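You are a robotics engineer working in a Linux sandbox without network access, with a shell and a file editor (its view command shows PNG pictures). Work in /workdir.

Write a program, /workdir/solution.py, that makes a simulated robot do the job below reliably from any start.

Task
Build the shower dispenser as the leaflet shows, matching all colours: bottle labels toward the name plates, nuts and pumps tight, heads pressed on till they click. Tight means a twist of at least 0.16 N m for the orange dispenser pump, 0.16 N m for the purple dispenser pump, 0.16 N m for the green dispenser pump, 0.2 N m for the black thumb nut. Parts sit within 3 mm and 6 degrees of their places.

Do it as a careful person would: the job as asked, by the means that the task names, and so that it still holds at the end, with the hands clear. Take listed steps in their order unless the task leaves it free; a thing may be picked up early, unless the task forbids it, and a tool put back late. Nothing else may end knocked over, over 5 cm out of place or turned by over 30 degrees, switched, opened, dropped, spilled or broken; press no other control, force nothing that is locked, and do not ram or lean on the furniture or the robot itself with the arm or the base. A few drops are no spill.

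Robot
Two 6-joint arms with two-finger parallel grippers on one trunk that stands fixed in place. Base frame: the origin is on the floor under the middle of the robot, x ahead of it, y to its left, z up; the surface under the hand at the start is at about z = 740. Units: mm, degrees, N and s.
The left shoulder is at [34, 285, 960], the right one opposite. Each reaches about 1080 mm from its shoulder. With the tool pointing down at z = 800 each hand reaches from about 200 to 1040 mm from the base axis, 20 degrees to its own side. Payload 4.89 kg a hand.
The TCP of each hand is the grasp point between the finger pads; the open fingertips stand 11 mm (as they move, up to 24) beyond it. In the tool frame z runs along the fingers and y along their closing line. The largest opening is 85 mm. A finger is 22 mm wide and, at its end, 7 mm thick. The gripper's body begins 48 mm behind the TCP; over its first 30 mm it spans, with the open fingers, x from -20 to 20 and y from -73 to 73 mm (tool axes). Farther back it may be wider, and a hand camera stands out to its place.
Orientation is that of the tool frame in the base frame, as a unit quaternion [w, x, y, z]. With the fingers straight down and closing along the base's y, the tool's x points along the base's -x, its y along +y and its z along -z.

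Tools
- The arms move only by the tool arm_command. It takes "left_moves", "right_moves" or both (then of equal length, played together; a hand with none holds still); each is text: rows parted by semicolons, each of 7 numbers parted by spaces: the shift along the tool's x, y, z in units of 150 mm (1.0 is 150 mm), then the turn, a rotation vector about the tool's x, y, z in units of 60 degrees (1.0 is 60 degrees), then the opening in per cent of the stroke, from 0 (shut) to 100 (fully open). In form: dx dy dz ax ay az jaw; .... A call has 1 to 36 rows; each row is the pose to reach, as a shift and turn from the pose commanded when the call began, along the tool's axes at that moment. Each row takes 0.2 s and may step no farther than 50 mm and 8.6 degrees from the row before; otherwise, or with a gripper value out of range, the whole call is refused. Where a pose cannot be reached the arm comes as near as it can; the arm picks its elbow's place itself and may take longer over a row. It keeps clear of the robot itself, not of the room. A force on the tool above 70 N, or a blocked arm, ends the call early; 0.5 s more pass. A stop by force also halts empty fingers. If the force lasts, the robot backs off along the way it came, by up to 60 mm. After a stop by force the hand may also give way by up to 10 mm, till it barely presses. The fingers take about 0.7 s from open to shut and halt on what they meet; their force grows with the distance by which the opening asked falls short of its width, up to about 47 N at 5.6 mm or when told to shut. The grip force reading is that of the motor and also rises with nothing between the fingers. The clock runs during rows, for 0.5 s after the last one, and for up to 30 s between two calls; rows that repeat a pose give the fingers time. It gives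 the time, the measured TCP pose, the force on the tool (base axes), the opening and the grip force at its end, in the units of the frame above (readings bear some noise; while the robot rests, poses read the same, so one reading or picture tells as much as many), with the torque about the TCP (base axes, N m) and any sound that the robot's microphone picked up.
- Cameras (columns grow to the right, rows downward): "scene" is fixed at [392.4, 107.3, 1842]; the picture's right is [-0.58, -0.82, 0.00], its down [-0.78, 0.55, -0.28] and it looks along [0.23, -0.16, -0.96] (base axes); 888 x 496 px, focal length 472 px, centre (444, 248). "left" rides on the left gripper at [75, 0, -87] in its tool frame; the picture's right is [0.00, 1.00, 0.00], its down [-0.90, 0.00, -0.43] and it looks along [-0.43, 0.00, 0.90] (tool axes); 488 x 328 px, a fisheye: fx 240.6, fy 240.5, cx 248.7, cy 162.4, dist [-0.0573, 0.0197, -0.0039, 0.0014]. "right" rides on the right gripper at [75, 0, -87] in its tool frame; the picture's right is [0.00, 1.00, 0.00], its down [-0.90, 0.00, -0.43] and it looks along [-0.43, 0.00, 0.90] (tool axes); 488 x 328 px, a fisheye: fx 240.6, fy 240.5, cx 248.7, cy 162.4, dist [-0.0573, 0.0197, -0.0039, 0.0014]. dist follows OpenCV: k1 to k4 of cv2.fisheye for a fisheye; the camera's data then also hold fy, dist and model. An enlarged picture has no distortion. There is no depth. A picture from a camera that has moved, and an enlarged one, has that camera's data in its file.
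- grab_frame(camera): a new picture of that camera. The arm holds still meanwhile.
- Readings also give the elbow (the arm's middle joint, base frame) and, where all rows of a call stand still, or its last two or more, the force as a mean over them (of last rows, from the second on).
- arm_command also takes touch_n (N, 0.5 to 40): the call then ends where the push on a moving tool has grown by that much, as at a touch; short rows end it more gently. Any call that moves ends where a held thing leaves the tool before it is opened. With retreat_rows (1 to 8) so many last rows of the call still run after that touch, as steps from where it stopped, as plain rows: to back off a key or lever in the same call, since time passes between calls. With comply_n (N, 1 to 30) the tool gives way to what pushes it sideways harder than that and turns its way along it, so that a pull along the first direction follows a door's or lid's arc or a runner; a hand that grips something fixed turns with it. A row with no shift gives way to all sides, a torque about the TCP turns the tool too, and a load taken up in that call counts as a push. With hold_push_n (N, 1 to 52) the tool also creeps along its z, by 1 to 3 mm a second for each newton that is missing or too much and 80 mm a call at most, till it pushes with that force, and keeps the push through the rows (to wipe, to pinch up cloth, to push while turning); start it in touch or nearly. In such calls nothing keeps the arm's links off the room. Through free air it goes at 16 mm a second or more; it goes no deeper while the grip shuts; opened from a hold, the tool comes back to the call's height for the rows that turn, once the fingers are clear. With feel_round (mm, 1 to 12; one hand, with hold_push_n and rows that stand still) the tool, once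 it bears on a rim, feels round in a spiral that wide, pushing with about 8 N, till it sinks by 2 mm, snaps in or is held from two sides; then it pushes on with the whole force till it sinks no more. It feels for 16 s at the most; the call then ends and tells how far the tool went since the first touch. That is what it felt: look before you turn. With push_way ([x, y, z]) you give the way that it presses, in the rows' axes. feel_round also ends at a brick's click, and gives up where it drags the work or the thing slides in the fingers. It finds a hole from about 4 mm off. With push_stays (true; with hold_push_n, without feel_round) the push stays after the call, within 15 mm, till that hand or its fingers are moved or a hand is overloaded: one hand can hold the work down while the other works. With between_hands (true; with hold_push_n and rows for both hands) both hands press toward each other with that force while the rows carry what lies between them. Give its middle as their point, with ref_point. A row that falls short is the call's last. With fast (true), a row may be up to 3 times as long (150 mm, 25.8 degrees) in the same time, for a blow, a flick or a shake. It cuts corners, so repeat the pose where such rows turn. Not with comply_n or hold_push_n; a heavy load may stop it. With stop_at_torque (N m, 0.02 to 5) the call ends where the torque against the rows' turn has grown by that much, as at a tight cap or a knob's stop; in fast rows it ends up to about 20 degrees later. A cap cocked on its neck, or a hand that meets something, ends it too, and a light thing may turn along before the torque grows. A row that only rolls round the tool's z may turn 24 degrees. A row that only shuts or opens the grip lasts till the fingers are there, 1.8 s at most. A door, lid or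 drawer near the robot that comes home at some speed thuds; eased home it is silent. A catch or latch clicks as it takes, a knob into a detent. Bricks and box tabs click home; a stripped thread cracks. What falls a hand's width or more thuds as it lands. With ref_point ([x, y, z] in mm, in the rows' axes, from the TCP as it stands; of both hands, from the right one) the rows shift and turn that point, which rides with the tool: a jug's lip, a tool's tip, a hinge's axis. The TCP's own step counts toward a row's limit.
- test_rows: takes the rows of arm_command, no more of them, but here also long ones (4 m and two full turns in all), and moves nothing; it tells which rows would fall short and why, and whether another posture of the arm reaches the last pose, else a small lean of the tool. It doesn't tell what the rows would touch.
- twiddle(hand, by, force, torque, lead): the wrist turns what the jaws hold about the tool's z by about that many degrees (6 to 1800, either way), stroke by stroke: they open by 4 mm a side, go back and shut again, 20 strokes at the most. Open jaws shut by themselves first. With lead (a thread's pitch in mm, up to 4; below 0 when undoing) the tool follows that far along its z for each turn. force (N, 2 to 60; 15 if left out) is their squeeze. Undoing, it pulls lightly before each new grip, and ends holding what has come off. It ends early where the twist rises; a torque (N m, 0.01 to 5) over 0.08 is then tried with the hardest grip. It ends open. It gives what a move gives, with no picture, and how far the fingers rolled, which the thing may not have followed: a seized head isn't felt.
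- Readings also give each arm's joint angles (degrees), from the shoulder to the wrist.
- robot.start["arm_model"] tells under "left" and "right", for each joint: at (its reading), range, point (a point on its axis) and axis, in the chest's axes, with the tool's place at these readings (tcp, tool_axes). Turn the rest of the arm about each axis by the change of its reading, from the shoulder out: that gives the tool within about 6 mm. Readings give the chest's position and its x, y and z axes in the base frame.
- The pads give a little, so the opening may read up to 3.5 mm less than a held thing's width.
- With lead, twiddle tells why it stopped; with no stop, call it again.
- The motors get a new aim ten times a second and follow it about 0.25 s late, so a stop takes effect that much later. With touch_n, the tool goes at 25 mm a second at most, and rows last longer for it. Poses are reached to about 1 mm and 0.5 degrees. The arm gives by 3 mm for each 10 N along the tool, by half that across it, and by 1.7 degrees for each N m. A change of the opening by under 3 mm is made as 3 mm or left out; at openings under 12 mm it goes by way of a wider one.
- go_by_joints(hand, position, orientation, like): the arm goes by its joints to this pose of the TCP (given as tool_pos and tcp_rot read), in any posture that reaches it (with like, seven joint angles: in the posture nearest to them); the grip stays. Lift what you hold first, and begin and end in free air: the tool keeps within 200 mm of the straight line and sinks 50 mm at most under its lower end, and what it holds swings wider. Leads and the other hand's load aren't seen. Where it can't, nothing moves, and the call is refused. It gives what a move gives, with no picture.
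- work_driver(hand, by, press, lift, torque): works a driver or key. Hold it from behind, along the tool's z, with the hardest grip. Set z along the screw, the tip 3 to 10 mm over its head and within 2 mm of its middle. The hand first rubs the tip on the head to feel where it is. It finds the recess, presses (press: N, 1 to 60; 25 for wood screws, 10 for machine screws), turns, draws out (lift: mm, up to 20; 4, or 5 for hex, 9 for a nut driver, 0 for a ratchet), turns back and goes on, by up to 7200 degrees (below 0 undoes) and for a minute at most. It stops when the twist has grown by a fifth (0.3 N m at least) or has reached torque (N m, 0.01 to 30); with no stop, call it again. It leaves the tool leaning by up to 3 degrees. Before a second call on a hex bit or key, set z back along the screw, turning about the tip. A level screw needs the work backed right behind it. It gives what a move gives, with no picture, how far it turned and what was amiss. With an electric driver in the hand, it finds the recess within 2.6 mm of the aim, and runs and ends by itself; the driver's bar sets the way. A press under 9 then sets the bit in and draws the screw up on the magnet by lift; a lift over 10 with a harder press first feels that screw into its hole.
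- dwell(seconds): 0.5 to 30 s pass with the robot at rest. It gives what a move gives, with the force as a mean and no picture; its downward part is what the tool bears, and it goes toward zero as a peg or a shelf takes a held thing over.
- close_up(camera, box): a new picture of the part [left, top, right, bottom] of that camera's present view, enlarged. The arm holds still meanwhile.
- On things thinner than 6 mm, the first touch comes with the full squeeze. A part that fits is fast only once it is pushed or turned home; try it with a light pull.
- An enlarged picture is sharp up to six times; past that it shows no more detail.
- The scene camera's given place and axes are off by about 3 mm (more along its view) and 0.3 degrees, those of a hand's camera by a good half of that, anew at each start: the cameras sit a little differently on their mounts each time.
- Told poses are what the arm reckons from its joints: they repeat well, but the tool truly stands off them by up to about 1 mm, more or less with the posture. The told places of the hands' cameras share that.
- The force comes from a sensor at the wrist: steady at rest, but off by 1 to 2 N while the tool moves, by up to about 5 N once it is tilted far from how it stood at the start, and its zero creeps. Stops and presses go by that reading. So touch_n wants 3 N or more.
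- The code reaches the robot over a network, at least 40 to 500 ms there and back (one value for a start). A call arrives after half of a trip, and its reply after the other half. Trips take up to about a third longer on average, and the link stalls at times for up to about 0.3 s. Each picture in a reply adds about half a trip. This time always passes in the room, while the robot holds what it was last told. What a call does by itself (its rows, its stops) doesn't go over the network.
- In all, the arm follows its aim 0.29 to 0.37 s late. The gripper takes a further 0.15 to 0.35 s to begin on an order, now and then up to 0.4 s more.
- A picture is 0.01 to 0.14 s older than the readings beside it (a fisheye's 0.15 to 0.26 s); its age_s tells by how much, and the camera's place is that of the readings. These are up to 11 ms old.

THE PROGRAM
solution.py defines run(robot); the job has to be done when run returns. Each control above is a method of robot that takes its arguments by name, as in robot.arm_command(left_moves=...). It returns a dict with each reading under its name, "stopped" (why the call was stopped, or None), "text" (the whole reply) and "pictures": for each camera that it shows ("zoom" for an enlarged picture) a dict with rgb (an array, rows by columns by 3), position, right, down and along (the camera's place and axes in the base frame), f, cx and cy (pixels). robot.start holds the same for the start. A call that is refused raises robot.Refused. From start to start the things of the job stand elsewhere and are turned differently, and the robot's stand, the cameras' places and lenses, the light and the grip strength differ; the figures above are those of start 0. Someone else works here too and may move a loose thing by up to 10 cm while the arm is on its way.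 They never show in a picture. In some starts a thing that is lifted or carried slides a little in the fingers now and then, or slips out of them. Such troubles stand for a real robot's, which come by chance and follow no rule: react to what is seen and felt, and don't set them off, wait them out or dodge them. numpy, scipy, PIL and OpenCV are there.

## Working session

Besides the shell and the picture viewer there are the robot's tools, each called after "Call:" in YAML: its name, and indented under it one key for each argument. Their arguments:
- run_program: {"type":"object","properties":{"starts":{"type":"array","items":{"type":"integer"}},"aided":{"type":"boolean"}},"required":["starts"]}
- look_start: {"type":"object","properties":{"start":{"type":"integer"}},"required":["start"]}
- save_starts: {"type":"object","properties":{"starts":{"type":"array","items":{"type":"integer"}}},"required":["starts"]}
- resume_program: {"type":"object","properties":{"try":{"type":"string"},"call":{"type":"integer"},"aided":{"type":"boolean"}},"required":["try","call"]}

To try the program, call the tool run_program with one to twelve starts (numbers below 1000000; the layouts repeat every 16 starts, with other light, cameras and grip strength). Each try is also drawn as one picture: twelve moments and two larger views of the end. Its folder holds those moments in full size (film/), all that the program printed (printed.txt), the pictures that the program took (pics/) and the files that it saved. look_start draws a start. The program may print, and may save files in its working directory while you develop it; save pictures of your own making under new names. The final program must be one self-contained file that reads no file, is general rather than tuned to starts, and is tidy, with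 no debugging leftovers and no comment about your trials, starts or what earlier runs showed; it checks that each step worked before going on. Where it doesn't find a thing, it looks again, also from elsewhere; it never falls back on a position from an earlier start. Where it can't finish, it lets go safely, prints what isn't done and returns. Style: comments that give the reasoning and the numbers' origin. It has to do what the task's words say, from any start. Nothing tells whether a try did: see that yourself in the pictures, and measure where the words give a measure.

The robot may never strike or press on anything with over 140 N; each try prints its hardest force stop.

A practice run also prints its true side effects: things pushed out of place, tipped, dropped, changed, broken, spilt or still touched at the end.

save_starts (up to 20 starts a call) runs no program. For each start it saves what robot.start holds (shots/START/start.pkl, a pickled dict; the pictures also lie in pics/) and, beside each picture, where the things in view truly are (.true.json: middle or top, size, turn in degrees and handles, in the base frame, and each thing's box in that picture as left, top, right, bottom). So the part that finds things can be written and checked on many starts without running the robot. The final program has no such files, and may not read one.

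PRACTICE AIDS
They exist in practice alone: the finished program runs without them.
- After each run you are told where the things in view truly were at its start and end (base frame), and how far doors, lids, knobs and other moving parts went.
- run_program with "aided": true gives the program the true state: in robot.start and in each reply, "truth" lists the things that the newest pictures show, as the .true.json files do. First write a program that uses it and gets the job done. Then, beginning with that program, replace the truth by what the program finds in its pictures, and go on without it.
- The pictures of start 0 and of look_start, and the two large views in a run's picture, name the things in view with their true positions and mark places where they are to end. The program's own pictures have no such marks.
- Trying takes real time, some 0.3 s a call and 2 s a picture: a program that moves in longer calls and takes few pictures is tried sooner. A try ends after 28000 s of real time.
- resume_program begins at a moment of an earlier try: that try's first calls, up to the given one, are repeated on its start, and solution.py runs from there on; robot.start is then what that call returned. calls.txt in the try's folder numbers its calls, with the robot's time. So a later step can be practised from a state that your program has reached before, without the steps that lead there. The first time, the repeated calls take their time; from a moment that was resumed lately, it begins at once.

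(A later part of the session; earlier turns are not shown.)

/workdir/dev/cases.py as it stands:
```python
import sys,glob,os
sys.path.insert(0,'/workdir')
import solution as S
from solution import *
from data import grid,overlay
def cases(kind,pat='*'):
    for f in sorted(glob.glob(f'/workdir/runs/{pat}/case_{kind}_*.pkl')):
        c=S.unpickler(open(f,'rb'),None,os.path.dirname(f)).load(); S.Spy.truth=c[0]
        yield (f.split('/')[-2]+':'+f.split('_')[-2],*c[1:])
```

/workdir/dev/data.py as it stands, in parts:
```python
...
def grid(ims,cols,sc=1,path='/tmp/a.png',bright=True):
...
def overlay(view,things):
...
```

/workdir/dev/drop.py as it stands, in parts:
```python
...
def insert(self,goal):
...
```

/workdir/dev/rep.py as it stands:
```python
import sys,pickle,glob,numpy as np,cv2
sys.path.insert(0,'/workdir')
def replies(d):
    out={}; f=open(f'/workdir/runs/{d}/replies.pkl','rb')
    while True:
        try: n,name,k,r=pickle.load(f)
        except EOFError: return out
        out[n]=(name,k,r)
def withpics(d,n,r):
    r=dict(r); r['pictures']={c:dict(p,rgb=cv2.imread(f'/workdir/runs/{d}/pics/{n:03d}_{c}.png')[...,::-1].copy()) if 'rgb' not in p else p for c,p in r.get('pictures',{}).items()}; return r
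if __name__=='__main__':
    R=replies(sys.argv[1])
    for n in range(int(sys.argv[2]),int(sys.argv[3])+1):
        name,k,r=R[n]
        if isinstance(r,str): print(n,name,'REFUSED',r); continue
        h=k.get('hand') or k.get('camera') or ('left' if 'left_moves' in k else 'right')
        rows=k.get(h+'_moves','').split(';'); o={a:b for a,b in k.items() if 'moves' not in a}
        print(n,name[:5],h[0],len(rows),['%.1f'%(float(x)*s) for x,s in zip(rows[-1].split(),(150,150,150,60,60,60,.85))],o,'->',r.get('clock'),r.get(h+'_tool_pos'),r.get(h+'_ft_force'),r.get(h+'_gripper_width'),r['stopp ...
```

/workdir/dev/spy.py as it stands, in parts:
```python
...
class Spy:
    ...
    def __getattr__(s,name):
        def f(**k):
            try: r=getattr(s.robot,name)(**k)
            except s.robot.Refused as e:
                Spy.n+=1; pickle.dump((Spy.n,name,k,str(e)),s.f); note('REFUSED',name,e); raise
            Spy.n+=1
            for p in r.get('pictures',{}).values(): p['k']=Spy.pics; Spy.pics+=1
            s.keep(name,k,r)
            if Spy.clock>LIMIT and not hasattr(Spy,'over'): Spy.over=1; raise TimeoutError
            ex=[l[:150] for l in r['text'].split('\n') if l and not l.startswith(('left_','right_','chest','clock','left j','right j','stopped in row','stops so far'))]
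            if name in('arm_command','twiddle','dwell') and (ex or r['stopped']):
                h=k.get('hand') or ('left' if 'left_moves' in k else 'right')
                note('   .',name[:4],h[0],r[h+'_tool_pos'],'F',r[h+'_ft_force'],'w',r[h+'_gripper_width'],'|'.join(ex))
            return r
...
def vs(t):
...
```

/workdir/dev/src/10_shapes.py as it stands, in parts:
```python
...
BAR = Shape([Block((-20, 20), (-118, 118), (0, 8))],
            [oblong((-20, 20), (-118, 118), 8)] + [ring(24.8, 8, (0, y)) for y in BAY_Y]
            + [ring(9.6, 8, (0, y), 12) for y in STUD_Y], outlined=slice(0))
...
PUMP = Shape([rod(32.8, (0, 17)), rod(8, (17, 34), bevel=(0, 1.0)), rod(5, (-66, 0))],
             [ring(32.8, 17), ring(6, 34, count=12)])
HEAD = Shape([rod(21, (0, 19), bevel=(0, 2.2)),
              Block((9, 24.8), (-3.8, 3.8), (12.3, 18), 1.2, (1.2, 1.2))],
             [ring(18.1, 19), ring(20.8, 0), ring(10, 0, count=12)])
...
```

View /tmp/a.png

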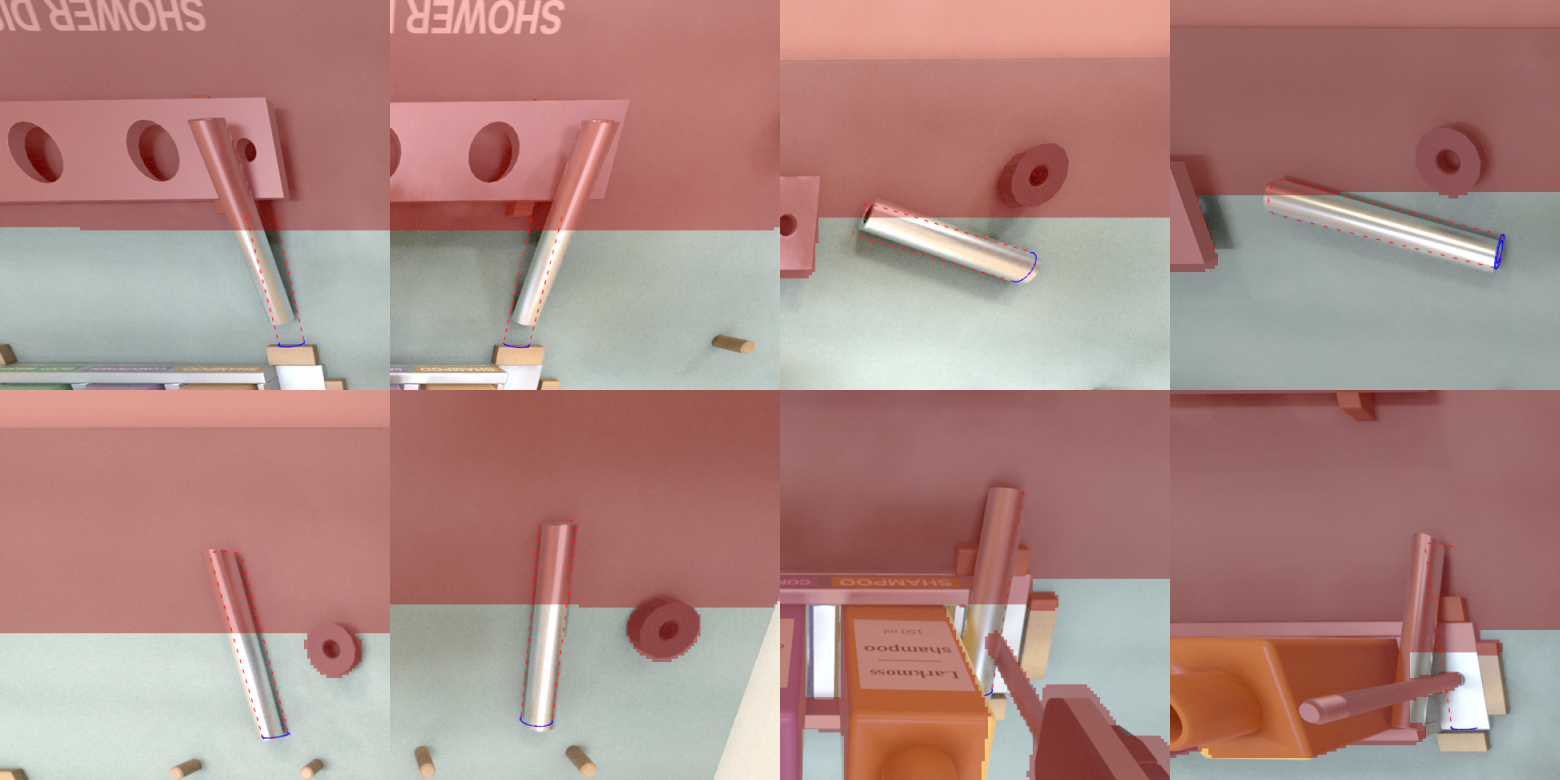

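```bash
cd /workdir/dev; cat > /tmp/t.py <<'E'
import sys; sys.path.insert(0,'/workdir/dev')
from cases import *
ims=[]
for st,sh,col in ((32,HEAD,'green'),(33,BAR,None),(34,BAR,None),(41,HEAD,'orange'),(42,PUMP,'orange'),(46,PUMP,'green')):
  L=[(tag,v,r) for tag,s,c,v,n,l,r in cases('rec',f'012_start{st}') if s is sh and c==col and r is not None]
  tag,v,r=L[-1]
  print(tag,S.vs(r))
  for x in v[:2]:
      x.depth=x.depth*0+1e5; ims.append(overlay(x,[r]))
grid(ims,4,0.8)
E
python3 /tmp/t.py
```

```text
012_start32:1047 gre-head (708.0 -235.8 756.7) yaw 35.0 tilt 89.4 | err (1.0 1.2 -1.3) dyaw -75.0 ttilt 90
012_start33:0369 -bar (690.0 -40.4 754.2) yaw 0.4 tilt 6.5 | err (21.0 0.6 -111.8) dyaw 0.4 ttilt 53
012_start34:0480 -bar (579.2 -41.7 758.6) yaw -0.2 tilt 16.7 | err (0.2 0.3 -0.4) dyaw -0.2 ttilt 163
012_start41:0899 ora-head (572.9 -66.4 756.8) yaw -51.5 tilt 88.0 | err (-0.1 -0.4 -1.2) dyaw 74.5 ttilt 90
012_start42:0881 ora-pump (819.8 -129.6 782.3) yaw 2.0 tilt 127.7 | err (-0.2 0.4 0.3) ttilt 128
012_start46:0691 gre-pump (656.6 -194.5 765.5) yaw 47.6 tilt 89.9 | err (0.6 -0.5 -0.5) ttilt 90
```

View /tmp/a.png

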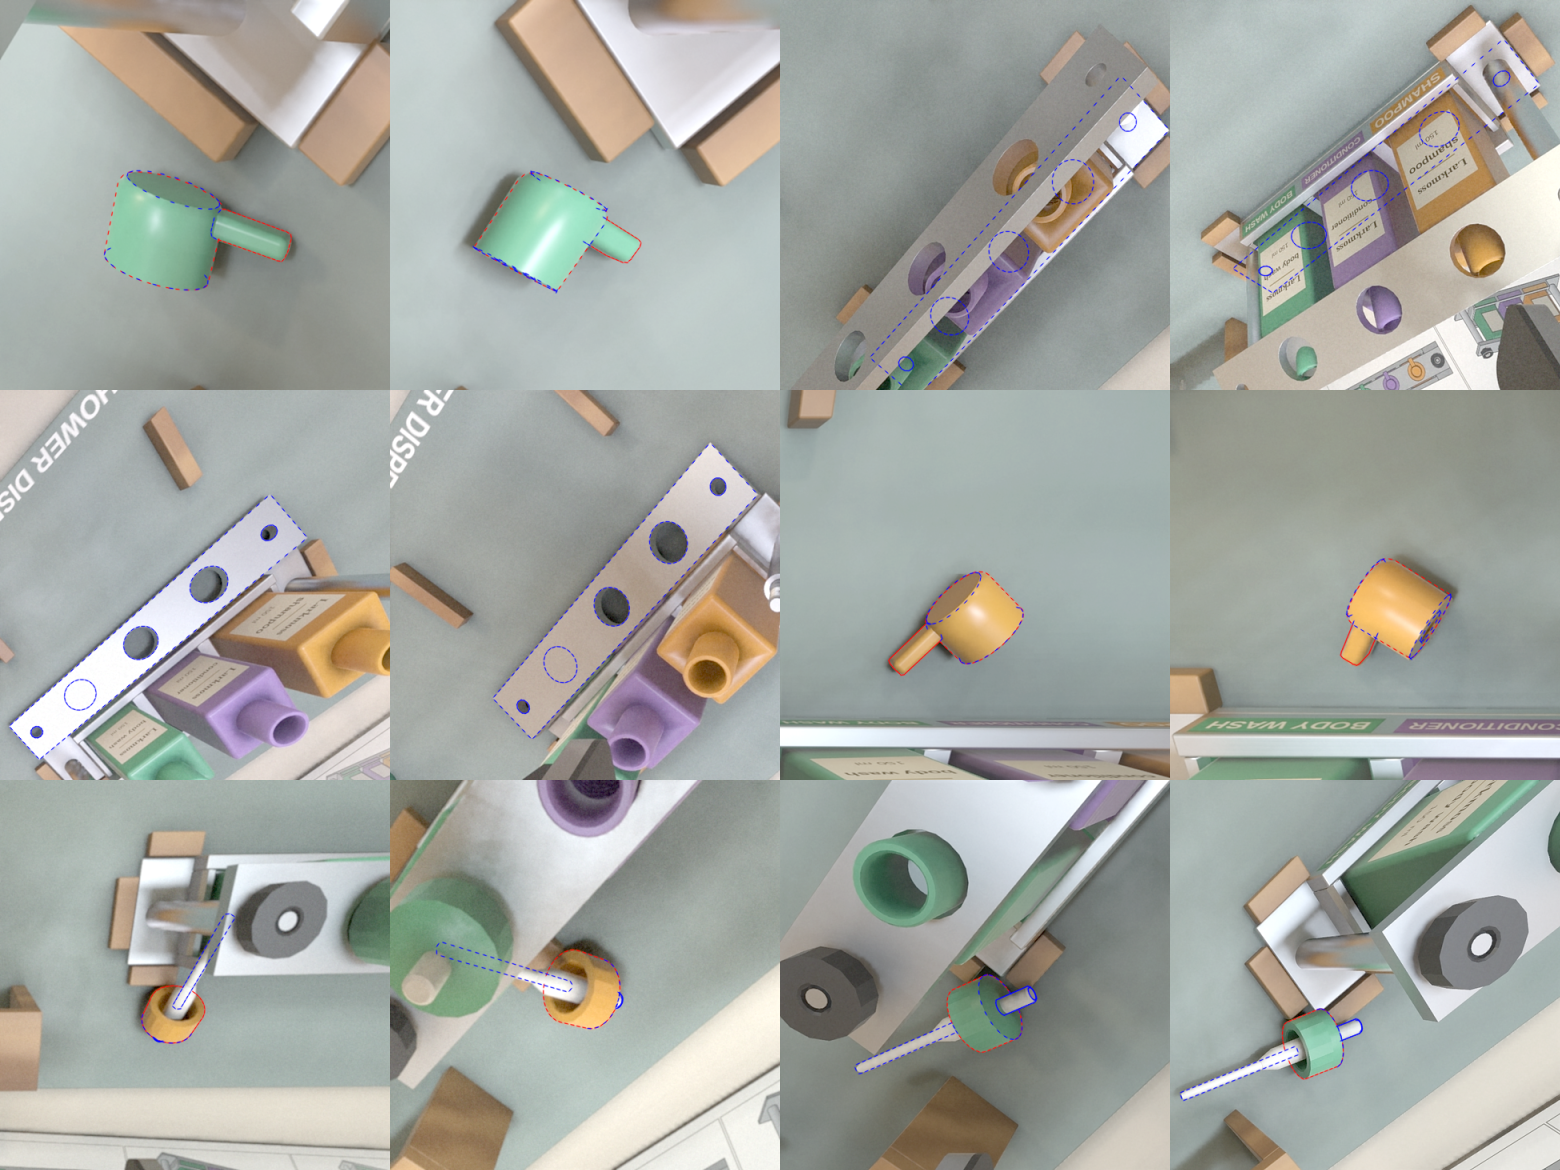

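```bash
cd /workdir/dev; sed -i "s/'stopped in row','stops so far'/'stopped in row','stops so far','hardest press'/" spy.py; grep -v "hardest press: [0-9 .N]*$" ../runs/012_start38/dev.txt | awk '/===== orange head/{f=1} f' | grep -v "recognise\|measure " | cut -c1-190 | awk '/===== purple head/{g=1} g' | head -90
```

```text
 647   2124 ===== purple head
 648   2129    . arm_ r [601.6, -435.6, 905.7] F [0.0, 0.2, 0.6] w 85.2 hardest press of base, trunk or arm so far: 45 N
 650   2134    . arm_ r [432.7, -266.5, 906.6] F [0.3, 0.4, 0.7] w 85.2 hardest press of base, trunk or arm so far: 45 N
 651   2134 plan right w 21 open 37 tip (0.0 0.0 3.5) yaw/lean -143 0 -> -0 0
 652   2140    . arm_ r [643.9, 13.1, 962.9] F [0.2, 0.1, 0.4] w 85.2 hardest press of base, trunk or arm so far: 45 N
 654   2144    . arm_ r [809.6, -31.6, 963.5] F [-0.5, 0.0, 0.7] w 85.2 hardest press of base, trunk or arm so far: 45 N
 655   2144 measure_seat (679.8 -39.8 886.9) yaw 179.9 vs nominal (0.3 0.5 0.0) sup 0.65
 656   2151    . arm_ r [518.8, -343.1, 927.5] F [-0.3, 0.7, 1.0] w 36.8 hardest press of base, trunk or arm so far: 45 N
 657   2154    . arm_ r [480.0, -384.6, 807.7] F [-0.5, 0.3, 1.0] w 36.8 hardest press of base, trunk or arm so far: 45 N
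 659   2156    . arm_ r [481.0, -385.1, 807.5] F [-0.3, 0.1, 0.5] w 36.8 hardest press of base, trunk or arm so far: 45 N
 660   2159    . arm_ r [481.1, -384.9, 776.3] F [0.2, -0.2, 1.0] w 36.8 hardest press of base, trunk or arm so far: 45 N
 661   2161    . arm_ r [481.1, -384.9, 776.4] F [-0.1, -0.3, 1.2] w 20.8 hardest press of base, trunk or arm so far: 45 N
 662   2161 watch w 20.8  sup 0.67 pur-head (486.5 -380.9 758.4) yaw 37.0 tilt 0.4 | err (-0.5 0.1 -0.6) dyaw -0.0 ttilt 0
 663   2169    . arm_ r [680.0, -40.2, 976.5] F [0.1, -0.4, 1.1] w 20.8 hardest press of base, trunk or arm so far: 45 N
 664   2169 watch w 20.8 SLIP (0.7 0.3) (0.7) sup 0.73 pur-head (672.8 -40.3 958.3) yaw -178.3 tilt 0.9 | err (-0.2 0.7 0.3) dyaw 1.7 ttilt 0
 665   2172    . arm_ r [679.8, -40.5, 976.1] F [0.1, 0.5, 0.5] w 20.8 hardest press of base, trunk or arm so far: 45 N
 666   2175    . arm_ r [679.1, -39.9, 930.8] F [-0.3, 0.4, 0.8] w 20.8 hardest press of base, trunk or arm so far: 45 N
 667   2178    . arm_ r [679.7, -39.7, 921.6] F [-0.2, 0.4, 0.7] w 20.8 hardest press of base, trunk or arm so far: 45 N
 667   2178 lower 0.9
 668   2196    . arm_ r [677.3, -40.1, 920.5] F [1.1, -0.3, 7.2] w 20.8 the right tool went since the first touch: [-2.7, -0.4, -0.8]|hardest press of base, trunk or arm so far: 45 N
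 668   2196 FEEL (0.0 0.0) touch 6.9 end 5.8 rest (-2.4 -0.4) 18s 
 669   2197    . arm_ r [678.7, -39.6, 930.1] F [-0.2, 0.0, -0.1] w 20.8 hardest press of base, trunk or arm so far: 45 N
 670   2199    . arm_ r [679.6, -40.0, 935.3] F [-0.6, 0.0, -0.2] w 20.8 hardest press of base, trunk or arm so far: 45 N
 671   2199 watch w 20.8  sup 0.63 pur-head (672.6 -39.9 917.0) yaw -179.9 tilt 0.1 | err (-0.4 0.1 -0.0) dyaw 2.1 ttilt 1
 672   2202    . arm_ r [680.2, -39.0, 935.4] F [-0.4, 0.1, 0.3] w 20.8 hardest press of base, trunk or arm so far: 45 N
 673   2204    . arm_ r [678.4, -39.7, 930.2] F [-0.1, 0.9, 1.3] w 20.8 hardest press of base, trunk or arm so far: 45 N
 674   2207    . arm_ r [679.7, -39.0, 922.3] F [-0.6, 0.1, 1.7] w 20.8 hardest press of base, trunk or arm so far: 45 N
 674   2207 lower 1.6
 675   2224    . arm_ r [679.1, -38.2, 920.3] F [0.9, -1.5, 8.1] w 20.8 the right tool went since the first touch: [-0.8, 0.6, -1.5]|hardest press of base, trunk or arm so far: 45 N
 675   2224 FEEL (-0.1 1.0) touch 7.6 end 5.6 rest (-0.7 1.8) 18s 
 676   2226    . arm_ r [678.6, -40.0, 930.4] F [-0.1, 0.3, 0.7] w 20.8 hardest press of base, trunk or arm so far: 45 N
 677   2228    . arm_ r [680.0, -39.8, 934.3] F [-0.8, 0.3, 0.8] w 20.8 hardest press of base, trunk or arm so far: 45 N
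 678   2228 watch w 20.8  sup 0.64 pur-head (673.0 -39.7 916.0) yaw 180.0 tilt 0.1 | err (0.0 0.3 -0.0) dyaw 2.0 ttilt 1
 679   2231    . arm_ r [677.3, -40.7, 934.4] F [0.4, 0.1, 1.0] w 20.8 hardest press of base, trunk or arm so far: 45 N
 680   2232    . arm_ r [678.3, -41.2, 931.5] F [0.3, 0.0, 0.7] w 20.8 hardest press of base, trunk or arm so far: 45 N
 681   2235    . arm_ r [678.6, -40.8, 922.7] F [-0.4, 0.5, 0.6] w 20.8 hardest press of base, trunk or arm so far: 45 N
 681   2235 lower 2.0
 682   2253    . arm_ r [677.0, -39.6, 920.7] F [1.5, -0.6, 8.2] w 20.8 the right tool went since the first touch: [-1.4, 1.2, -1.7]|hardest press of base, trunk or arm so far: 45 N
 682   2253 FEEL (-1.6 -1.2) touch 8.0 end 6.0 rest (-3.2 0.0) 18s 
 683   2254    . arm_ r [678.7, -39.2, 930.3] F [-0.2, -0.1, 0.1] w 20.8 hardest press of base, trunk or arm so far: 45 N
 684   2256    . arm_ r [679.8, -39.3, 934.2] F [-0.4, 0.4, 0.1] w 20.8 hardest press of base, trunk or arm so far: 45 N
 685   2256 watch w 20.8  sup 0.62 pur-head (672.8 -39.2 915.9) yaw -179.9 tilt 0.2 | err (-0.2 0.8 -0.1) dyaw 1.1 ttilt 1
 686   2259    . arm_ r [681.4, -41.2, 934.2] F [0.0, 0.5, 0.6] w 20.8 hardest press of base, trunk or arm so far: 45 N
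 687   2261    . arm_ r [680.6, -39.8, 931.1] F [-0.6, 0.0, 0.6] w 20.8 hardest press of base, trunk or arm so far: 45 N
 688   2263    . arm_ r [681.1, -40.5, 922.9] F [-0.7, -0.2, 1.4] w 20.8 hardest press of base, trunk or arm so far: 45 N
 688   2263 lower 2.2
 689   2281    . arm_ r [681.6, -38.5, 920.5] F [-2.8, -2.2, 9.6] w 20.8 the right tool went since the first touch: [0.4, 1.8, -2.1]|hardest press of base, trunk or arm so far: 45 N
 689   2281 FEEL (1.4 -0.6) touch 8.2 end 5.8 rest (1.9 1.4) 18s 
 690   2282    . arm_ r [679.9, -39.3, 929.9] F [-0.4, -0.4, 0.0] w 20.8 hardest press of base, trunk or arm so far: 45 N
 691   2284    . arm_ r [679.6, -40.0, 935.4] F [0.1, 0.5, -0.3] w 20.8 hardest press of base, trunk or arm so far: 45 N
 692   2284 watch w 20.8  sup 0.62 pur-head (672.6 -39.9 917.1) yaw 179.9 tilt 0.2 | err (-0.4 0.1 0.1) dyaw 1.9 ttilt 1
 693   2287    . arm_ r [679.7, -40.1, 935.4] F [-0.2, -0.1, 0.1] w 20.8 hardest press of base, trunk or arm so far: 45 N
 694   2289    . arm_ r [679.6, -40.2, 931.4] F [0.0, 0.1, 1.0] w 20.8 hardest press of base, trunk or arm so far: 45 N
 695   2292    . arm_ r [679.7, -39.5, 921.5] F [-1.2, -0.4, 1.1] w 20.8 hardest press of base, trunk or arm so far: 45 N
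 695   2292 lower 0.8
 696   2294    . arm_ r [679.8, -39.4, 920.1] F [-0.4, -0.7, 15.7] w 20.8 hardest press of base, trunk or arm so far: 45 N
 697   2297    . arm_ r [679.7, -39.5, 919.4] F [-0.4, -0.2, 1.2] w 29.5 heard: thud|hardest press of base, trunk or arm so far: 45 N
 698   2298    . arm_ r [678.7, -40.1, 943.1] F [-0.1, 0.1, 0.3] w 29.5 hardest press of base, trunk or arm so far: 45 N
 699   2300    . arm_ r [679.1, -39.3, 949.8] F [0.1, -0.3, -0.4] w 29.5 hardest press of base, trunk or arm so far: 45 N
 700   2304    . arm_ r [680.0, -40.1, 950.7] F [0.4, 0.6, 0.7] w 0.0 hardest press of base, trunk or arm so far: 45 N
 701   2307    . arm_ r [680.0, -40.0, 932.0] F [0.0, 0.2, 0.8] w 0.0 hardest press of base, trunk or arm so far: 45 N
 702   2310    . arm_ r [680.7, -39.6, 919.6] F [-3.0, -2.6, 22.5] w 0.0 hardest press of base, trunk or arm so far: 45 N
 703   2312    . arm_ r [680.6, -39.7, 919.5] F [-3.1, -2.7, 31.0] w 0.0 hardest press of base, trunk or arm so far: 45 N
 704   2315    . arm_ r [680.7, -39.7, 919.4] F [-4.7, -2.8, 39.1] w 0.0 hardest press of base, trunk or arm so far: 45 N
 705   2318    . arm_ r [680.7, -39.6, 919.3] F [-6.0, -3.3, 44.8] w 0.0 hardest press of base, trunk or arm so far: 45 N
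 706   2320    . arm_ r [680.8, -39.6, 919.3] F [-7.4, -4.1, 50.8] w 0.0 hardest press of base, trunk or arm so far: 45 N
 707   2322    . arm_ r [679.2, -40.3, 934.7] F [-0.1, 0.1, 0.3] w 0.0 hardest press of base, trunk or arm so far: 45 N
 708   2323    . arm_ r [679.8, -39.3, 961.1] F [0.2, -0.3, -0.3] w 0.0 hardest press of base, trunk or arm so far: 45 N
 709   2328    . arm_ r [327.8, -368.1, 1097.7] F [1.1, 0.2, 0.5] w 85.2 hardest press of base, trunk or arm so far: 45 N
 710   2332    . arm_ l [663.4, 9.2, 998.7] F [-0.7, 0.2, -0.8] w 85.2 hardest press of base, trunk or arm so far: 45 N
 712   2338    . arm_ l [772.5, 35.5, 999.5] F [-1.4, 0.4, -0.3] w 85.2 hardest press of base, trunk or arm so far: 45 N
 713   2338   ! inspect it is not in its place
 713   2338 ===== green head
 714   2344    . arm_ l [330.4, 370.4, 1101.7] F [-1.0, -0.2, -0.6] w 85.2 hardest press of base, trunk or arm so far: 45 N
 715   2348    . arm_ r [590.9, -409.8, 906.9] F [-0.3, -0.1, 0.6] w 85.2 hardest press of base, trunk or arm so far: 45 N
 717   2353    . arm_ r [742.8, -530.3, 907.5] F [-0.2, -0.4, 0.1] w 85.2 hardest press of base, trunk or arm so far: 45 N
 718   2353 plan right w 21 open 37 tip (0.0 0.0 3.5) yaw/lean -108 0 -> -0 0
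 719   2360    . arm_ r [644.4, -44.9, 964.5] F [-0.5, 0.3, 0.8] w 85.2 hardest press of base, trunk or arm so far: 45 N
 721   2363    . arm_ r [807.9, -90.1, 962.5] F [-0.5, 0.2, 0.9] w 85.2 hardest press of base, trunk or arm so far: 45 N
 722   2363 measure_seat (680.5 -97.5 886.9) yaw 179.9 vs nominal (1.1 0.8 0.0) sup 0.66
 723   2371    . arm_ r [625.3, -479.5, 800.7] F [-0.1, 0.0, 0.1] w 37.6 hardest press of base, trunk or arm so far: 45 N
 725   2373    . arm_ r [623.5, -478.8, 798.1] F [0.2, -0.4, 1.1] w 37.6 hardest press of base, trunk or arm so far: 45 N
 726   2376    . arm_ r [623.7, -478.9, 768.0] F [-0.6, 0.4, 1.2] w 37.6 hardest press of base, trunk or arm so far: 45 N
 727   2378    . arm_ r [623.6, -478.9, 768.1] F [-0.2, 0.4, 1.6] w 20.8 hardest press of base, trunk or arm so far: 45 N
 728   2378 watch w 20.8  sup 0.67 gre-head (625.9 -472.1 749.4) yaw 72.0 tilt 0.4 | err (-0.1 -0.1 -0.6) dyaw 0.0 ttilt 0
 729   2384    . arm_ r [681.0, -97.5, 976.7] F [-0.1, 0.2, 0.9] w 20.8 hardest press of base, trunk or arm so far: 45 N
 730   2384 watch w 20.8  sup 0.69 gre-head (673.9 -97.5 958.0) yaw 179.8 tilt 0.1 | err (0.9 0.5 -0.0) dyaw -0.2 ttilt 0
 731   2387    . arm_ r [680.9, -97.5, 976.7] F [0.1, 0.3, 0.7] w 20.8 hardest press of base, trunk or arm so far: 45 N
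 732   2391    . arm_ r [680.1, -97.4, 931.3] F [-0.3, -0.3, 1.0] w 20.8 hardest press of base, trunk or arm so far: 45 N
 733   2394    . arm_ r [680.6, -97.2, 922.4] F [-0.6, -0.2, 2.0] w 20.8 hardest press of base, trunk or arm so far: 45 N
```

```bash
cd /workdir/dev; grep -h "left the tool" ../runs/01[012]_*/dev.txt | grep "   \. " | cut -c1-170 | head -40; for s in 32 33 34 35 37 38 40 41 42 44 45 46; do echo "$s: $(grep -c DROP ../runs/012_start$s/dev.txt) drops; real: $(grep "   \. " ../runs/012_start$s/dev.txt | grep -c 'left the tool')"; done
```

```text
32: 7 drops; real: 0
33: 3 drops; real: 0
34: 4 drops; real: 0
35: 6 drops; real: 0
37: 5 drops; real: 0
38: 5 drops; real: 0
40: 1 drops; real: 0
41: 7 drops; real: 0
42: 5 drops; real: 0
44: 3 drops; real: 0
45: 1 drops; real: 0
46: 5 drops; real: 0
```

```bash
cd /workdir/dev; sed 's/|\?hardest press of base.*//' ../runs/012_start38/dev.txt | awk '$1>=733' | grep -v "recognise\|measure \|w 85\.[0-9] $" | cut -c1-170 | head -120; cat heads.py
```

```text
 733   2394    . arm_ r [680.6, -97.2, 922.4] F [-0.6, -0.2, 2.0] w 20.8 
 733   2394 lower 1.3
 734   2411    . arm_ r [679.0, -96.4, 921.1] F [0.9, -1.2, 8.3] w 20.8 the right tool went since the first touch: [-1.7, 0.6, -0.7]
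 734   2411 FEEL (0.0 0.0) touch 7.3 end 6.0 rest (-1.6 0.8) 18s 
 735   2413    . arm_ r [679.3, -96.5, 930.7] F [-0.3, 0.6, 0.0] w 20.8 
 736   2414    . arm_ r [680.0, -98.1, 935.1] F [-0.4, 0.3, 0.4] w 20.8 
 737   2414 watch w 20.8  sup 0.61 gre-head (672.9 -98.2 916.4) yaw -180.0 tilt 0.3 | err (0.9 0.8 0.4) dyaw 0.0 ttilt 1
 738   2418    . arm_ r [680.0, -98.1, 935.1] F [-0.2, 0.1, 0.5] w 20.8 
 739   2419    . arm_ r [680.0, -98.1, 930.7] F [0.0, -0.5, 0.3] w 20.8 
 740   2422    . arm_ r [680.1, -98.0, 923.4] F [0.1, 0.2, 1.4] w 20.8 
 740   2422 lower 2.3
 741   2440    . arm_ r [679.2, -97.7, 920.9] F [1.5, 0.7, 9.0] w 20.8 the right tool went since the first touch: [-1.1, 0.4, -1.7]
 741   2440 FEEL (-0.5 -0.9) touch 8.3 end 5.8 rest (-1.4 -0.6) 18s 
 742   2442    . arm_ r [680.0, -98.5, 931.4] F [0.1, -0.4, 0.0] w 20.8 
 743   2442 watch w 20.8  sup 0.62 gre-head (672.8 -98.7 912.7) yaw -179.3 tilt 0.5 | err (0.8 0.3 -0.3) dyaw -0.3 ttilt 1
 744   2445    . arm_ r [681.9, -97.1, 931.4] F [-0.4, -0.1, 0.4] w 20.8 
 745   2448    . arm_ r [682.2, -97.1, 923.5] F [-0.3, 0.1, 1.3] w 20.8 
 745   2448 lower 2.4
 746   2463    . arm_ r [681.6, -94.7, 921.4] F [-0.8, -1.8, 1.9] w 20.8 the right tool went since the first touch: [-1.1, 2.7, -2.0]
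 746   2463 FEEL (2.0 -0.0) touch 8.4 end 6.3 rest (1.4 2.4) 16s 
 747   2465    . arm_ r [680.3, -96.4, 934.7] F [-0.4, -0.7, 0.0] w 20.8 
 748   2465 watch w 20.8  sup 0.62 gre-head (673.2 -96.5 916.0) yaw -180.0 tilt 0.2 | err (0.2 0.5 -0.0) dyaw 0.0 ttilt 0
 749   2468    . arm_ r [679.4, -96.1, 934.6] F [0.0, 0.2, -0.6] w 20.8 
 750   2470    . arm_ r [680.5, -96.2, 931.2] F [-0.2, -0.4, 1.1] w 20.8 
 751   2472    . arm_ r [680.2, -96.1, 923.5] F [-0.2, -0.1, 2.0] w 20.8 
 751   2472 lower 2.4
 752   2490    . arm_ r [682.9, -97.1, 921.0] F [-1.3, -0.4, 8.7] w 20.8 the right tool went since the first touch: [2.2, -0.8, -2.0]
 752   2490 FEEL (-0.7 1.3) touch 8.4 end 5.9 rest (2.0 0.3) 18s 
 753   2492    . arm_ r [679.9, -97.2, 931.0] F [0.1, 0.0, 0.6] w 20.8 
 754   2493    . arm_ r [680.9, -97.8, 935.1] F [-0.4, -0.2, 0.1] w 20.8 
 755   2493 watch w 20.8  sup 0.62 gre-head (673.8 -97.7 916.4) yaw -180.0 tilt 0.3 | err (0.8 0.3 -0.6) dyaw 0.0 ttilt 0
 756   2496    . arm_ r [680.1, -97.2, 935.4] F [-0.2, -0.2, 0.1] w 20.8 
 757   2498    . arm_ r [681.0, -97.8, 931.0] F [-0.1, -0.5, 0.4] w 20.8 
 758   2501    . arm_ r [680.3, -98.1, 922.4] F [0.3, 0.0, 1.3] w 20.8 
 758   2501 lower 1.3
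 759   2504    . arm_ r [681.0, -97.4, 920.9] F [-0.6, -1.2, 15.3] w 20.8 
 760   2506    . arm_ r [680.9, -97.4, 921.1] F [0.3, 0.3, 0.6] w 29.5 
 761   2508    . arm_ r [680.1, -97.9, 944.1] F [0.1, -0.1, 0.5] w 29.5 
 762   2509    . arm_ r [680.3, -96.8, 950.6] F [0.1, 0.3, 0.3] w 29.5 
 763   2512    . arm_ r [680.8, -98.3, 951.7] F [-0.5, 0.5, 0.4] w 0.0 
 764   2515    . arm_ r [680.7, -97.1, 935.7] F [0.4, 0.1, 1.6] w 0.0 
 765   2518    . arm_ r [681.3, -97.0, 934.2] F [-0.6, 0.2, 20.5] w 0.0 
 766   2521    . arm_ r [681.6, -96.8, 933.0] F [-1.7, -1.1, 30.5] w 0.0 
 767   2523    . arm_ r [681.5, -96.5, 928.8] F [-3.3, -1.1, 38.5] w 0.0 heard: snap
 768   2525    . arm_ r [679.6, -97.9, 942.2] F [-0.2, -0.6, -0.1] w 0.0 
 769   2527    . arm_ r [680.3, -98.3, 961.2] F [-0.2, 0.3, 0.3] w 0.0 
 773   2535 inspect green head: high 0.0 turned -0.5 gre-head (674.3 -97.3 896.3) yaw 179.4 tilt 1.6 | err (0.3 -0.3 0.3) dyaw -0.6 ttilt 1 sup 0.56 paint [0.97, 0.99]
 773   2535 ===== orange head
 777   2543 plan none
 777   2543 plan right w 35.3 open 51.3 tip (7.4 1.1 10.9) yaw/lean 22 30 -> 105 60
 778   2551    . arm_ r [637.5, -288.9, 802.5] F [-0.1, 0.2, -1.1] w 51.1 
 780   2553    . arm_ r [639.2, -290.0, 802.8] F [-0.5, 0.2, -1.0] w 51.1 
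 781   2556    . arm_ r [652.1, -283.4, 776.2] F [-0.5, 0.7, -0.6] w 51.1 
 782   2558    . arm_ r [652.0, -283.2, 776.3] F [0.3, 0.5, -1.1] w 35.5 
 783   2558 watch w 35.5  sup 0.68 ora-head (664.4 -278.2 757.7) yaw 127.0 tilt 90.2 | err (0.4 0.8 -0.3) dyaw -75.0 ttilt 90
 784   2566    . arm_ r [615.6, -274.8, 921.9] F [-2.1, 1.1, 1.2] w 35.5 
 785   2566 watch w 35.5  sup 0.66 ora-head (620.2 -292.9 908.6) yaw -150.1 tilt 0.2 | err (0.2 0.1 -0.4) dyaw 0.9 ttilt 0
 786   2569    . arm_ r [615.5, -274.9, 921.9] F [-2.0, 0.7, 1.3] w 35.5 
 787   2576    . arm_ r [614.6, -274.9, 780.9] F [-2.1, 2.3, 2.1] w 35.5 
 788   2579    . arm_ r [614.8, -274.7, 771.6] F [-2.2, 1.6, 2.0] w 35.5 
 788   2579 lower -0.1
 789   2581    . arm_ r [614.9, -274.7, 771.6] F [-2.0, 1.5, 2.0] w 44.4 
 790   2582    . arm_ r [608.2, -250.7, 786.2] F [-2.1, 1.7, 1.8] w 44.4 
 790   2582 ===== orange head
 791   2585    . arm_ r [615.6, -274.0, 921.8] F [-2.4, 1.3, 1.0] w 44.4 
 792   2589    . arm_ r [558.6, -324.1, 907.5] F [0.6, 0.3, 0.8] w 84.8 
 794   2594    . arm_ r [742.8, -216.7, 906.2] F [-0.2, 0.0, 0.7] w 84.8 
 795   2594 plan right w 21 open 37 tip (0.0 0.0 3.5) yaw/lean 28 0 -> -0 0
 796   2599    . arm_ r [769.0, 93.2, 963.5] F [-0.1, 0.1, 0.7] w 84.8 
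 798   2603    . arm_ r [591.1, 92.1, 963.8] F [0.0, -0.1, 0.7] w 84.8 
 799   2603 measure_seat (680.4 18.6 886.9) yaw 179.9 vs nominal (0.7 0.8 0.0) sup 0.68
 800   2609    . arm_ r [627.5, -289.8, 807.0] F [0.0, 0.2, 1.1] w 37.6 
 802   2611    . arm_ r [626.6, -289.4, 807.2] F [0.0, 0.8, 1.0] w 37.6 
 803   2614    . arm_ r [625.4, -290.1, 776.8] F [0.0, -0.1, 1.5] w 37.6 
 804   2616    . arm_ r [625.4, -290.1, 776.9] F [-0.3, -0.2, 1.3] w 20.8 
 805   2616 watch w 20.8  sup 0.69 ora-head (619.8 -293.2 758.4) yaw -151.5 tilt 0.3 | err (-0.2 0.8 -0.6) dyaw -0.5 ttilt 0
 806   2621    . arm_ r [677.6, 18.4, 976.6] F [-0.6, -0.8, -0.2] w 20.8 
 807   2621 watch w 20.8  sup 0.68 ora-head (671.3 18.5 958.1) yaw -179.9 tilt 0.3 | err (0.3 0.5 0.1) dyaw 0.1 ttilt 0
 808   2624    . arm_ r [680.0, 18.8, 976.8] F [-0.5, -0.2, 0.5] w 20.8 
 809   2627    . arm_ r [679.2, 18.7, 931.1] F [-0.2, -0.7, 0.8] w 20.8 
 810   2630    . arm_ r [679.6, 18.3, 921.4] F [0.0, -0.1, 1.5] w 20.8 
 810   2630 lower 0.5
 811   2633    . arm_ r [680.6, 19.0, 919.2] F [-3.2, -0.8, 15.3] w 20.8 
 812   2635    . arm_ r [680.7, 19.0, 919.4] F [-0.7, 0.3, 0.9] w 29.5 
 813   2637    . arm_ r [680.1, 17.9, 941.4] F [-0.5, 0.1, 1.0] w 29.5 
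 814   2639    . arm_ r [680.5, 19.0, 949.8] F [0.0, -0.4, 0.3] w 29.5 
 815   2643    . arm_ r [680.2, 18.7, 951.0] F [0.5, -0.4, 0.9] w 0.0 
 816   2646    . arm_ r [680.5, 18.8, 934.0] F [0.0, -0.7, 2.2] w 0.0 
 817   2649    . arm_ r [681.1, 19.1, 929.5] F [-3.6, -2.2, 21.4] w 0.0 heard: snap
 818   2651    . arm_ r [680.1, 18.5, 950.3] F [-0.3, -0.4, 1.4] w 0.0 
 819   2652    . arm_ r [679.9, 18.4, 960.8] F [0.1, -0.1, 0.9] w 0.0 
 820   2657    . arm_ r [330.6, -369.3, 1102.3] F [0.0, -0.4, 0.8] w 84.8 
 824   2666 inspect orange head: high 0.7 turned -0.5 ora-head (674.0 18.3 897.1) yaw 179.3 tilt 0.2 | err (0.0 -0.7 0.1) dyaw -0.7 ttilt 0 sup 0.59 paint [0.97, 0.99]
 824   2666 ===== purple head
 826   2675    . arm_ r [625.4, -190.8, 1090.1] F [-0.7, -1.0, 0.6] w 84.8 
 828   2680    . arm_ r [624.5, -440.5, 1088.1] F [-0.3, 0.0, 1.1] w 84.8 
 830   2684    . arm_ r [330.3, -369.3, 1099.3] F [-0.3, -0.4, 0.9] w 84.8 
 838   2701 survey loose 1 missing []
 838   2701   truth purple pump head [540.0, 2.0, 758.0] 132.0 180 rel (-95.0 42.1 9.1)
 842   2710 plan none
 842   2710 plan none
 842   2710 plan left w 21 open 37 tip (7.8 -2.5 11.7) yaw/lean -120 30 -> -0 60 cpu 2.2
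 843   2720    . arm_ l [556.5, 24.5, 808.6] F [-0.2, 1.9, 0.4] w 37.6 
 845   2723    . arm_ l [555.6, 24.7, 807.5] F [-0.7, 1.7, 0.2] w 37.6 
 846   2726    . arm_ l [548.1, 10.4, 778.9] F [-0.6, 1.9, 0.4] w 37.6 
 847   2728    . arm_ l [548.1, 10.3, 778.0] F [-0.7, 2.1, 0.3] w 20.8 
 848   2728 watch w 20.8  sup 0.69 pur-head (540.2 2.0 759.4) yaw -165.8 tilt 179.8 | err (0.2 -0.0 0.4) dyaw 152.2 ttilt 180
 849   2736    . arm_ l [543.5, 170.1, 928.3] F [0.9, 0.3, -2.2] w 20.8 
 850   2736 watch w 20.8  sup 0.79 pur-head (524.9 168.0 917.1) yaw -162.3 tilt 89.9 | err (-0.1 -0.0 0.1) dyaw 17.7 ttilt 90
 851   2739    . arm_ l [544.6, 169.6, 928.5] F [0.8, 0.7, -1.8] w 20.8 
 852   2746    . arm_ l [544.4, 170.3, 788.1] F [0.8, 0.7, -2.4] w 20.8 
 853   2748    . arm_ l [544.0, 170.5, 778.7] F [0.3, 0.4, -1.8] w 20.8 
 853   2748 lower 1.0
 854   2750    . arm_ l [544.1, 170.5, 778.7] F [0.8, 0.5, -2.3] w 30.4 
 855   2752    . arm_ l [574.0, 170.2, 795.6] F [0.9, 0.6, -1.9] w 30.4 
 855   2752 ===== purple head
 859   2762 plan left w 21 open 37 tip (0.0 0.0 3.5) yaw/lean 43 0 -> -0 0
 863   2773 measure_seat (681.7 -39.3 886.9) yaw 179.9 vs nominal (2.2 0.9 0.0) sup 0.60
 864   2780    . arm_ l [571.1, 152.9, 971.1] F [-0.9, -0.3, -0.3] w 37.6 
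 865   2783    . arm_ l [555.1, 174.9, 807.2] F [-1.4, 0.2, 0.8] w 37.6 
import sys,glob,os
from rep import *
for d in sorted(glob.glob('/workdir/runs/01[01]_*'))+[x for a in sys.argv[1:] for x in sorted(glob.glob('/workdir/runs/'+a+'_*'))]:
    d=os.path.basename(d); R=replies(d)
    for n,(name,k,r) in R.items():
        if k.get('hold_push_n')==16:
            h='left' if 'left_moves' in k else 'right'
            z0=R[n-1][2][h+'_tool_pos']; s=f"{d[:3]}_{d[9:]:2s} {n} {h[0]} touch {z0[2]:.1f} 16N {r[h+'_tool_pos'][2]-z0[2]:.1f} F{r[h+'_ft_force']} T{r[h+'_ft_torque']} "
            for m in range(n+1,n+14):
                if m not in R: break
                nm,kk,rr=R[m]
                if nm!='arm_command': break
                if 'heard' in rr['text']: s+='['+[l for l in rr['text'].split('\n') if l.startswith('heard')][0][7:]+'] '
                if kk.get('touch_n'): s+=f"| tip {rr[h+'_tool_pos'][2]:.1f} "
                if kk.get('hold_push_n'): s+=f"{kk['hold_push_n']}:{rr[h+'_tool_pos'][2]:.1f} "
            print(s)
```

```bash
cd /workdir/dev; python3 heads.py 012 | cut -c1-210
```

```text
011_18 409 r touch 921.2 16N -1.9 F[-1.8, -1.5, 17.0] T[0.04, 0.02, -0.02] | tip 934.7 22:933.4 [snap] 30:929.6 
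011_18 444 r touch 921.3 16N -1.8 F[-2.6, -0.4, 16.3] T[-0.02, -0.06, -0.01] | tip 935.1 22:933.8 [snap] 30:929.7 
011_18 479 r touch 921.8 16N -0.8 F[-2.7, -1.8, 15.8] T[0.06, 0.01, -0.02] [thud] | tip 930.8 22:920.0 30:919.9 38:919.8 46:919.7 52:919.7 
011_18 547 r touch 922.9 16N -0.1 F[-3.5, -2.8, 17.7] T[0.11, 0.08, 0.0] [thud] | tip 930.9 22:919.9 30:919.9 38:919.8 46:919.8 52:919.5 
011_19 409 r touch 922.7 16N -0.1 F[-2.7, -2.4, 15.8] T[0.01, 0.02, 0.03] | tip 937.9 22:937.3 [snap] 30:929.9 
011_19 445 l touch 921.4 16N -2.1 F[-2.5, 1.9, 16.5] T[0.02, 0.18, 0.0] | tip 933.5 [snap] 22:928.9 
011_19 478 r touch 921.5 16N -1.7 F[-2.9, -1.0, 15.7] T[0.03, -0.11, -0.01] | tip 935.4 22:934.0 [snap] 30:929.7 
011_21 415 r touch 922.4 16N -3.3 F[-0.3, -0.8, 15.3] T[-0.08, 0.21, 0.0] | tip 934.9 [snap] 22:930.1 
011_21 450 r touch 922.9 16N -2.6 F[0.6, 1.6, 15.6] T[-0.07, 0.36, 0.0] | tip 934.9 [snap] 22:930.2 
011_21 482 r touch 922.9 16N -3.0 F[2.8, 1.0, 15.4] T[-0.03, 0.21, 0.0] | tip 935.3 22:933.9 [snap] 30:930.1 
011_24 423 r touch 921.2 16N -1.6 F[-0.1, 0.0, 16.2] T[-0.12, 0.07, 0.05] | tip 935.0 22:933.5 [snap] 30:929.7 
011_24 479 r touch 922.9 16N -2.5 F[-1.7, -2.2, 15.7] T[-0.17, 0.08, 0.0] | tip 934.0 [snap] 22:929.8 
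011_24 513 r touch 922.7 16N -3.5 F[-1.2, -1.2, 11.7] T[-0.14, 0.19, 0.04] | tip 934.4 [snap] 22:929.8 
011_25 412 r touch 922.4 16N -1.7 F[-2.3, -0.4, 16.6] T[0.02, -0.03, 0.01] | tip 936.3 22:934.8 30:933.8 [snap] 38:929.7 
011_25 448 r touch 922.1 16N -1.9 F[-3.0, -1.5, 15.0] T[-0.01, 0.04, -0.02] | tip 935.0 22:933.6 [snap] 30:929.9 
011_25 483 r touch 921.6 16N -1.6 F[-2.3, 0.1, 14.7] T[0.07, 0.02, 0.01] | tip 935.0 22:933.9 [snap] 30:929.9 
011_29 385 r touch 922.6 16N -2.2 F[0.1, 1.3, 15.4] T[-0.09, -0.17, 0.03] | tip 935.8 22:934.6 [snap] 30:930.3 
011_29 420 r touch 923.8 16N -0.4 F[-2.9, -0.1, 15.7] T[-0.13, 0.04, 0.03] | tip 938.1 22:937.6 [snap] 30:930.4 
011_29 473 r touch 922.9 16N -4.0 F[-1.3, -1.1, 15.1] T[-0.07, -0.09, 0.01] | tip 934.5 [snap] 22:930.2 
011_30 449 r touch 920.7 16N -2.1 F[-2.3, -1.1, 15.4] T[-0.05, 0.06, 0.0] | tip 933.0 [snap] 22:928.5 
011_30 483 r touch 921.7 16N -3.3 F[-2.5, -0.6, 15.5] T[0.09, 0.08, 0.0] | tip 933.1 [snap] 22:928.6 
011_30 517 r touch 921.9 16N -1.4 F[-0.7, -0.8, 14.0] T[0.09, 0.03, 0.01] | tip 935.1 22:933.3 30:932.4 [snap] 38:928.2 
011_31 481 r touch 922.2 16N -1.2 F[-2.4, -1.0, 16.4] T[-0.09, -0.08, -0.02] | tip 936.4 22:934.8 [snap] 30:929.8 
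011_31 516 l touch 927.4 16N -2.5 F[0.9, 0.5, 15.8] T[0.0, 0.19, 0.03] | tip 935.0 [snap] 22:930.4 
011_31 549 r touch 923.2 16N -3.8 F[-3.0, 1.3, 15.5] T[-0.03, -0.1, -0.01] | tip 934.5 [snap] 22:930.2 
012_32 853 r touch 920.8 16N -0.2 F[-0.6, -1.7, 16.3] T[-0.02, 0.15, 0.02] | tip 937.3 22:933.9 [snap] 30:929.4 
012_32 951 r touch 920.8 16N -1.4 F[0.3, -1.5, 16.7] T[0.02, 0.16, 0.02] | tip 935.9 22:934.1 30:933.1 [snap] 38:929.4 
012_35 635 r touch 922.6 16N -1.9 F[-0.2, -1.6, 15.6] T[0.13, -0.13, 0.02] | tip 935.8 22:934.2 30:933.1 [snap] 38:929.3 
012_35 700 l touch 922.1 16N -1.9 F[-0.1, -0.3, 16.1] T[0.18, 0.09, 0.03] | tip 936.1 22:934.5 [snap] 30:929.4 
012_35 800 r touch 927.2 16N -2.4 F[0.3, -3.1, 15.0] T[0.01, 0.05, 0.06] | tip 935.0 22:933.6 [snap] 30:929.3 
012_38 696 r touch 921.5 16N -1.4 F[-0.4, -0.7, 15.7] T[0.13, -0.08, 0.01] [thud] | tip 932.0 22:919.6 30:919.5 38:919.4 46:919.3 52:919.3 
012_38 759 r touch 922.4 16N -1.5 F[-0.6, -1.2, 15.3] T[-0.02, 0.07, 0.01] | tip 935.7 22:934.2 30:933.0 [snap] 38:928.8 
012_38 811 r touch 921.4 16N -2.2 F[-3.2, -0.8, 15.3] T[-0.09, -0.07, -0.02] | tip 934.0 [snap] 22:929.5 
012_38 876 l touch 921.7 16N -0.9 F[-3.9, 1.8, 15.3] T[0.02, -0.1, 0.01] [thud] | tip 931.3 22:919.7 30:919.6 38:919.5 46:919.4 52:919.4 
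012_38 944 r touch 921.1 16N -1.2 F[-1.2, 0.1, 16.2] T[0.0, 0.02, 0.0] [thud] | tip 930.9 22:919.5 30:919.4 38:919.4 46:919.4 52:919.3 
012_38 996 r touch 922.3 16N -1.3 F[0.1, -0.1, 15.3] T[-0.02, 0.02, -0.01] [thud] | tip 930.9 22:919.5 30:919.4 38:919.4 46:919.4 52:919.3 
012_38 1082 r touch 921.5 16N -1.5 F[-2.9, -1.6, 15.8] T[-0.01, 0.01, -0.02] [thud] | tip 931.7 22:919.5 30:919.5 38:919.4 46:919.3 52:919.3 
012_41 769 r touch 922.0 16N -3.4 F[-2.4, -0.5, 14.9] T[0.02, -0.11, -0.02] | tip 934.2 [snap] 22:929.7 
012_41 848 r touch 922.7 16N -3.7 F[-1.8, -2.6, 14.7] T[-0.01, -0.1, -0.03] | tip 934.5 [snap] 22:929.6 
```

```bash
cd /workdir/dev; sed -n 692,699p ../runs/012_start38/calls.txt | cut -c1-260; cat > ../solution.py <<'E'
def run(robot):
    def show(tag,r): print(tag,r['right_tool_pos'],r['right_ft_force'],r['right_ft_torque'],r['right_gripper_width'],[l for l in r['text'].split('\n') if l.startswith('heard')])
    def cmd(tag,rows,**k): show(tag,robot.arm_command(right_moves=';'.join(rows),**k))
    def pic(): robot.close_up(camera='right',box=[200,30,300,130]); robot.grab_frame(camera='right')
    show('start',robot.start); pic()
    cmd('push',['0 0 0 0 0 0 0']*8,hold_push_n=16); pic()
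    show('dwell',robot.dwell(seconds=1))
    cmd('up',['0 0 %f 0 0 0 0'%(-1/150)]*3)
    cmd('up',['0 0 %f 0 0 0 0'%(-1/150)]*3); pic()
    cmd('open',['0 0 0 0 0 0 35']*2); pic()
E
```

```text
692 2284.6 s close_up
693 2287.4 s arm_command
694 2289.0 s arm_command
695 2291.9 s arm_command
696 2294.5 s arm_command
697 2296.8 s arm_command
698 2298.4 s arm_command
699 2300.1 s arm_command
```

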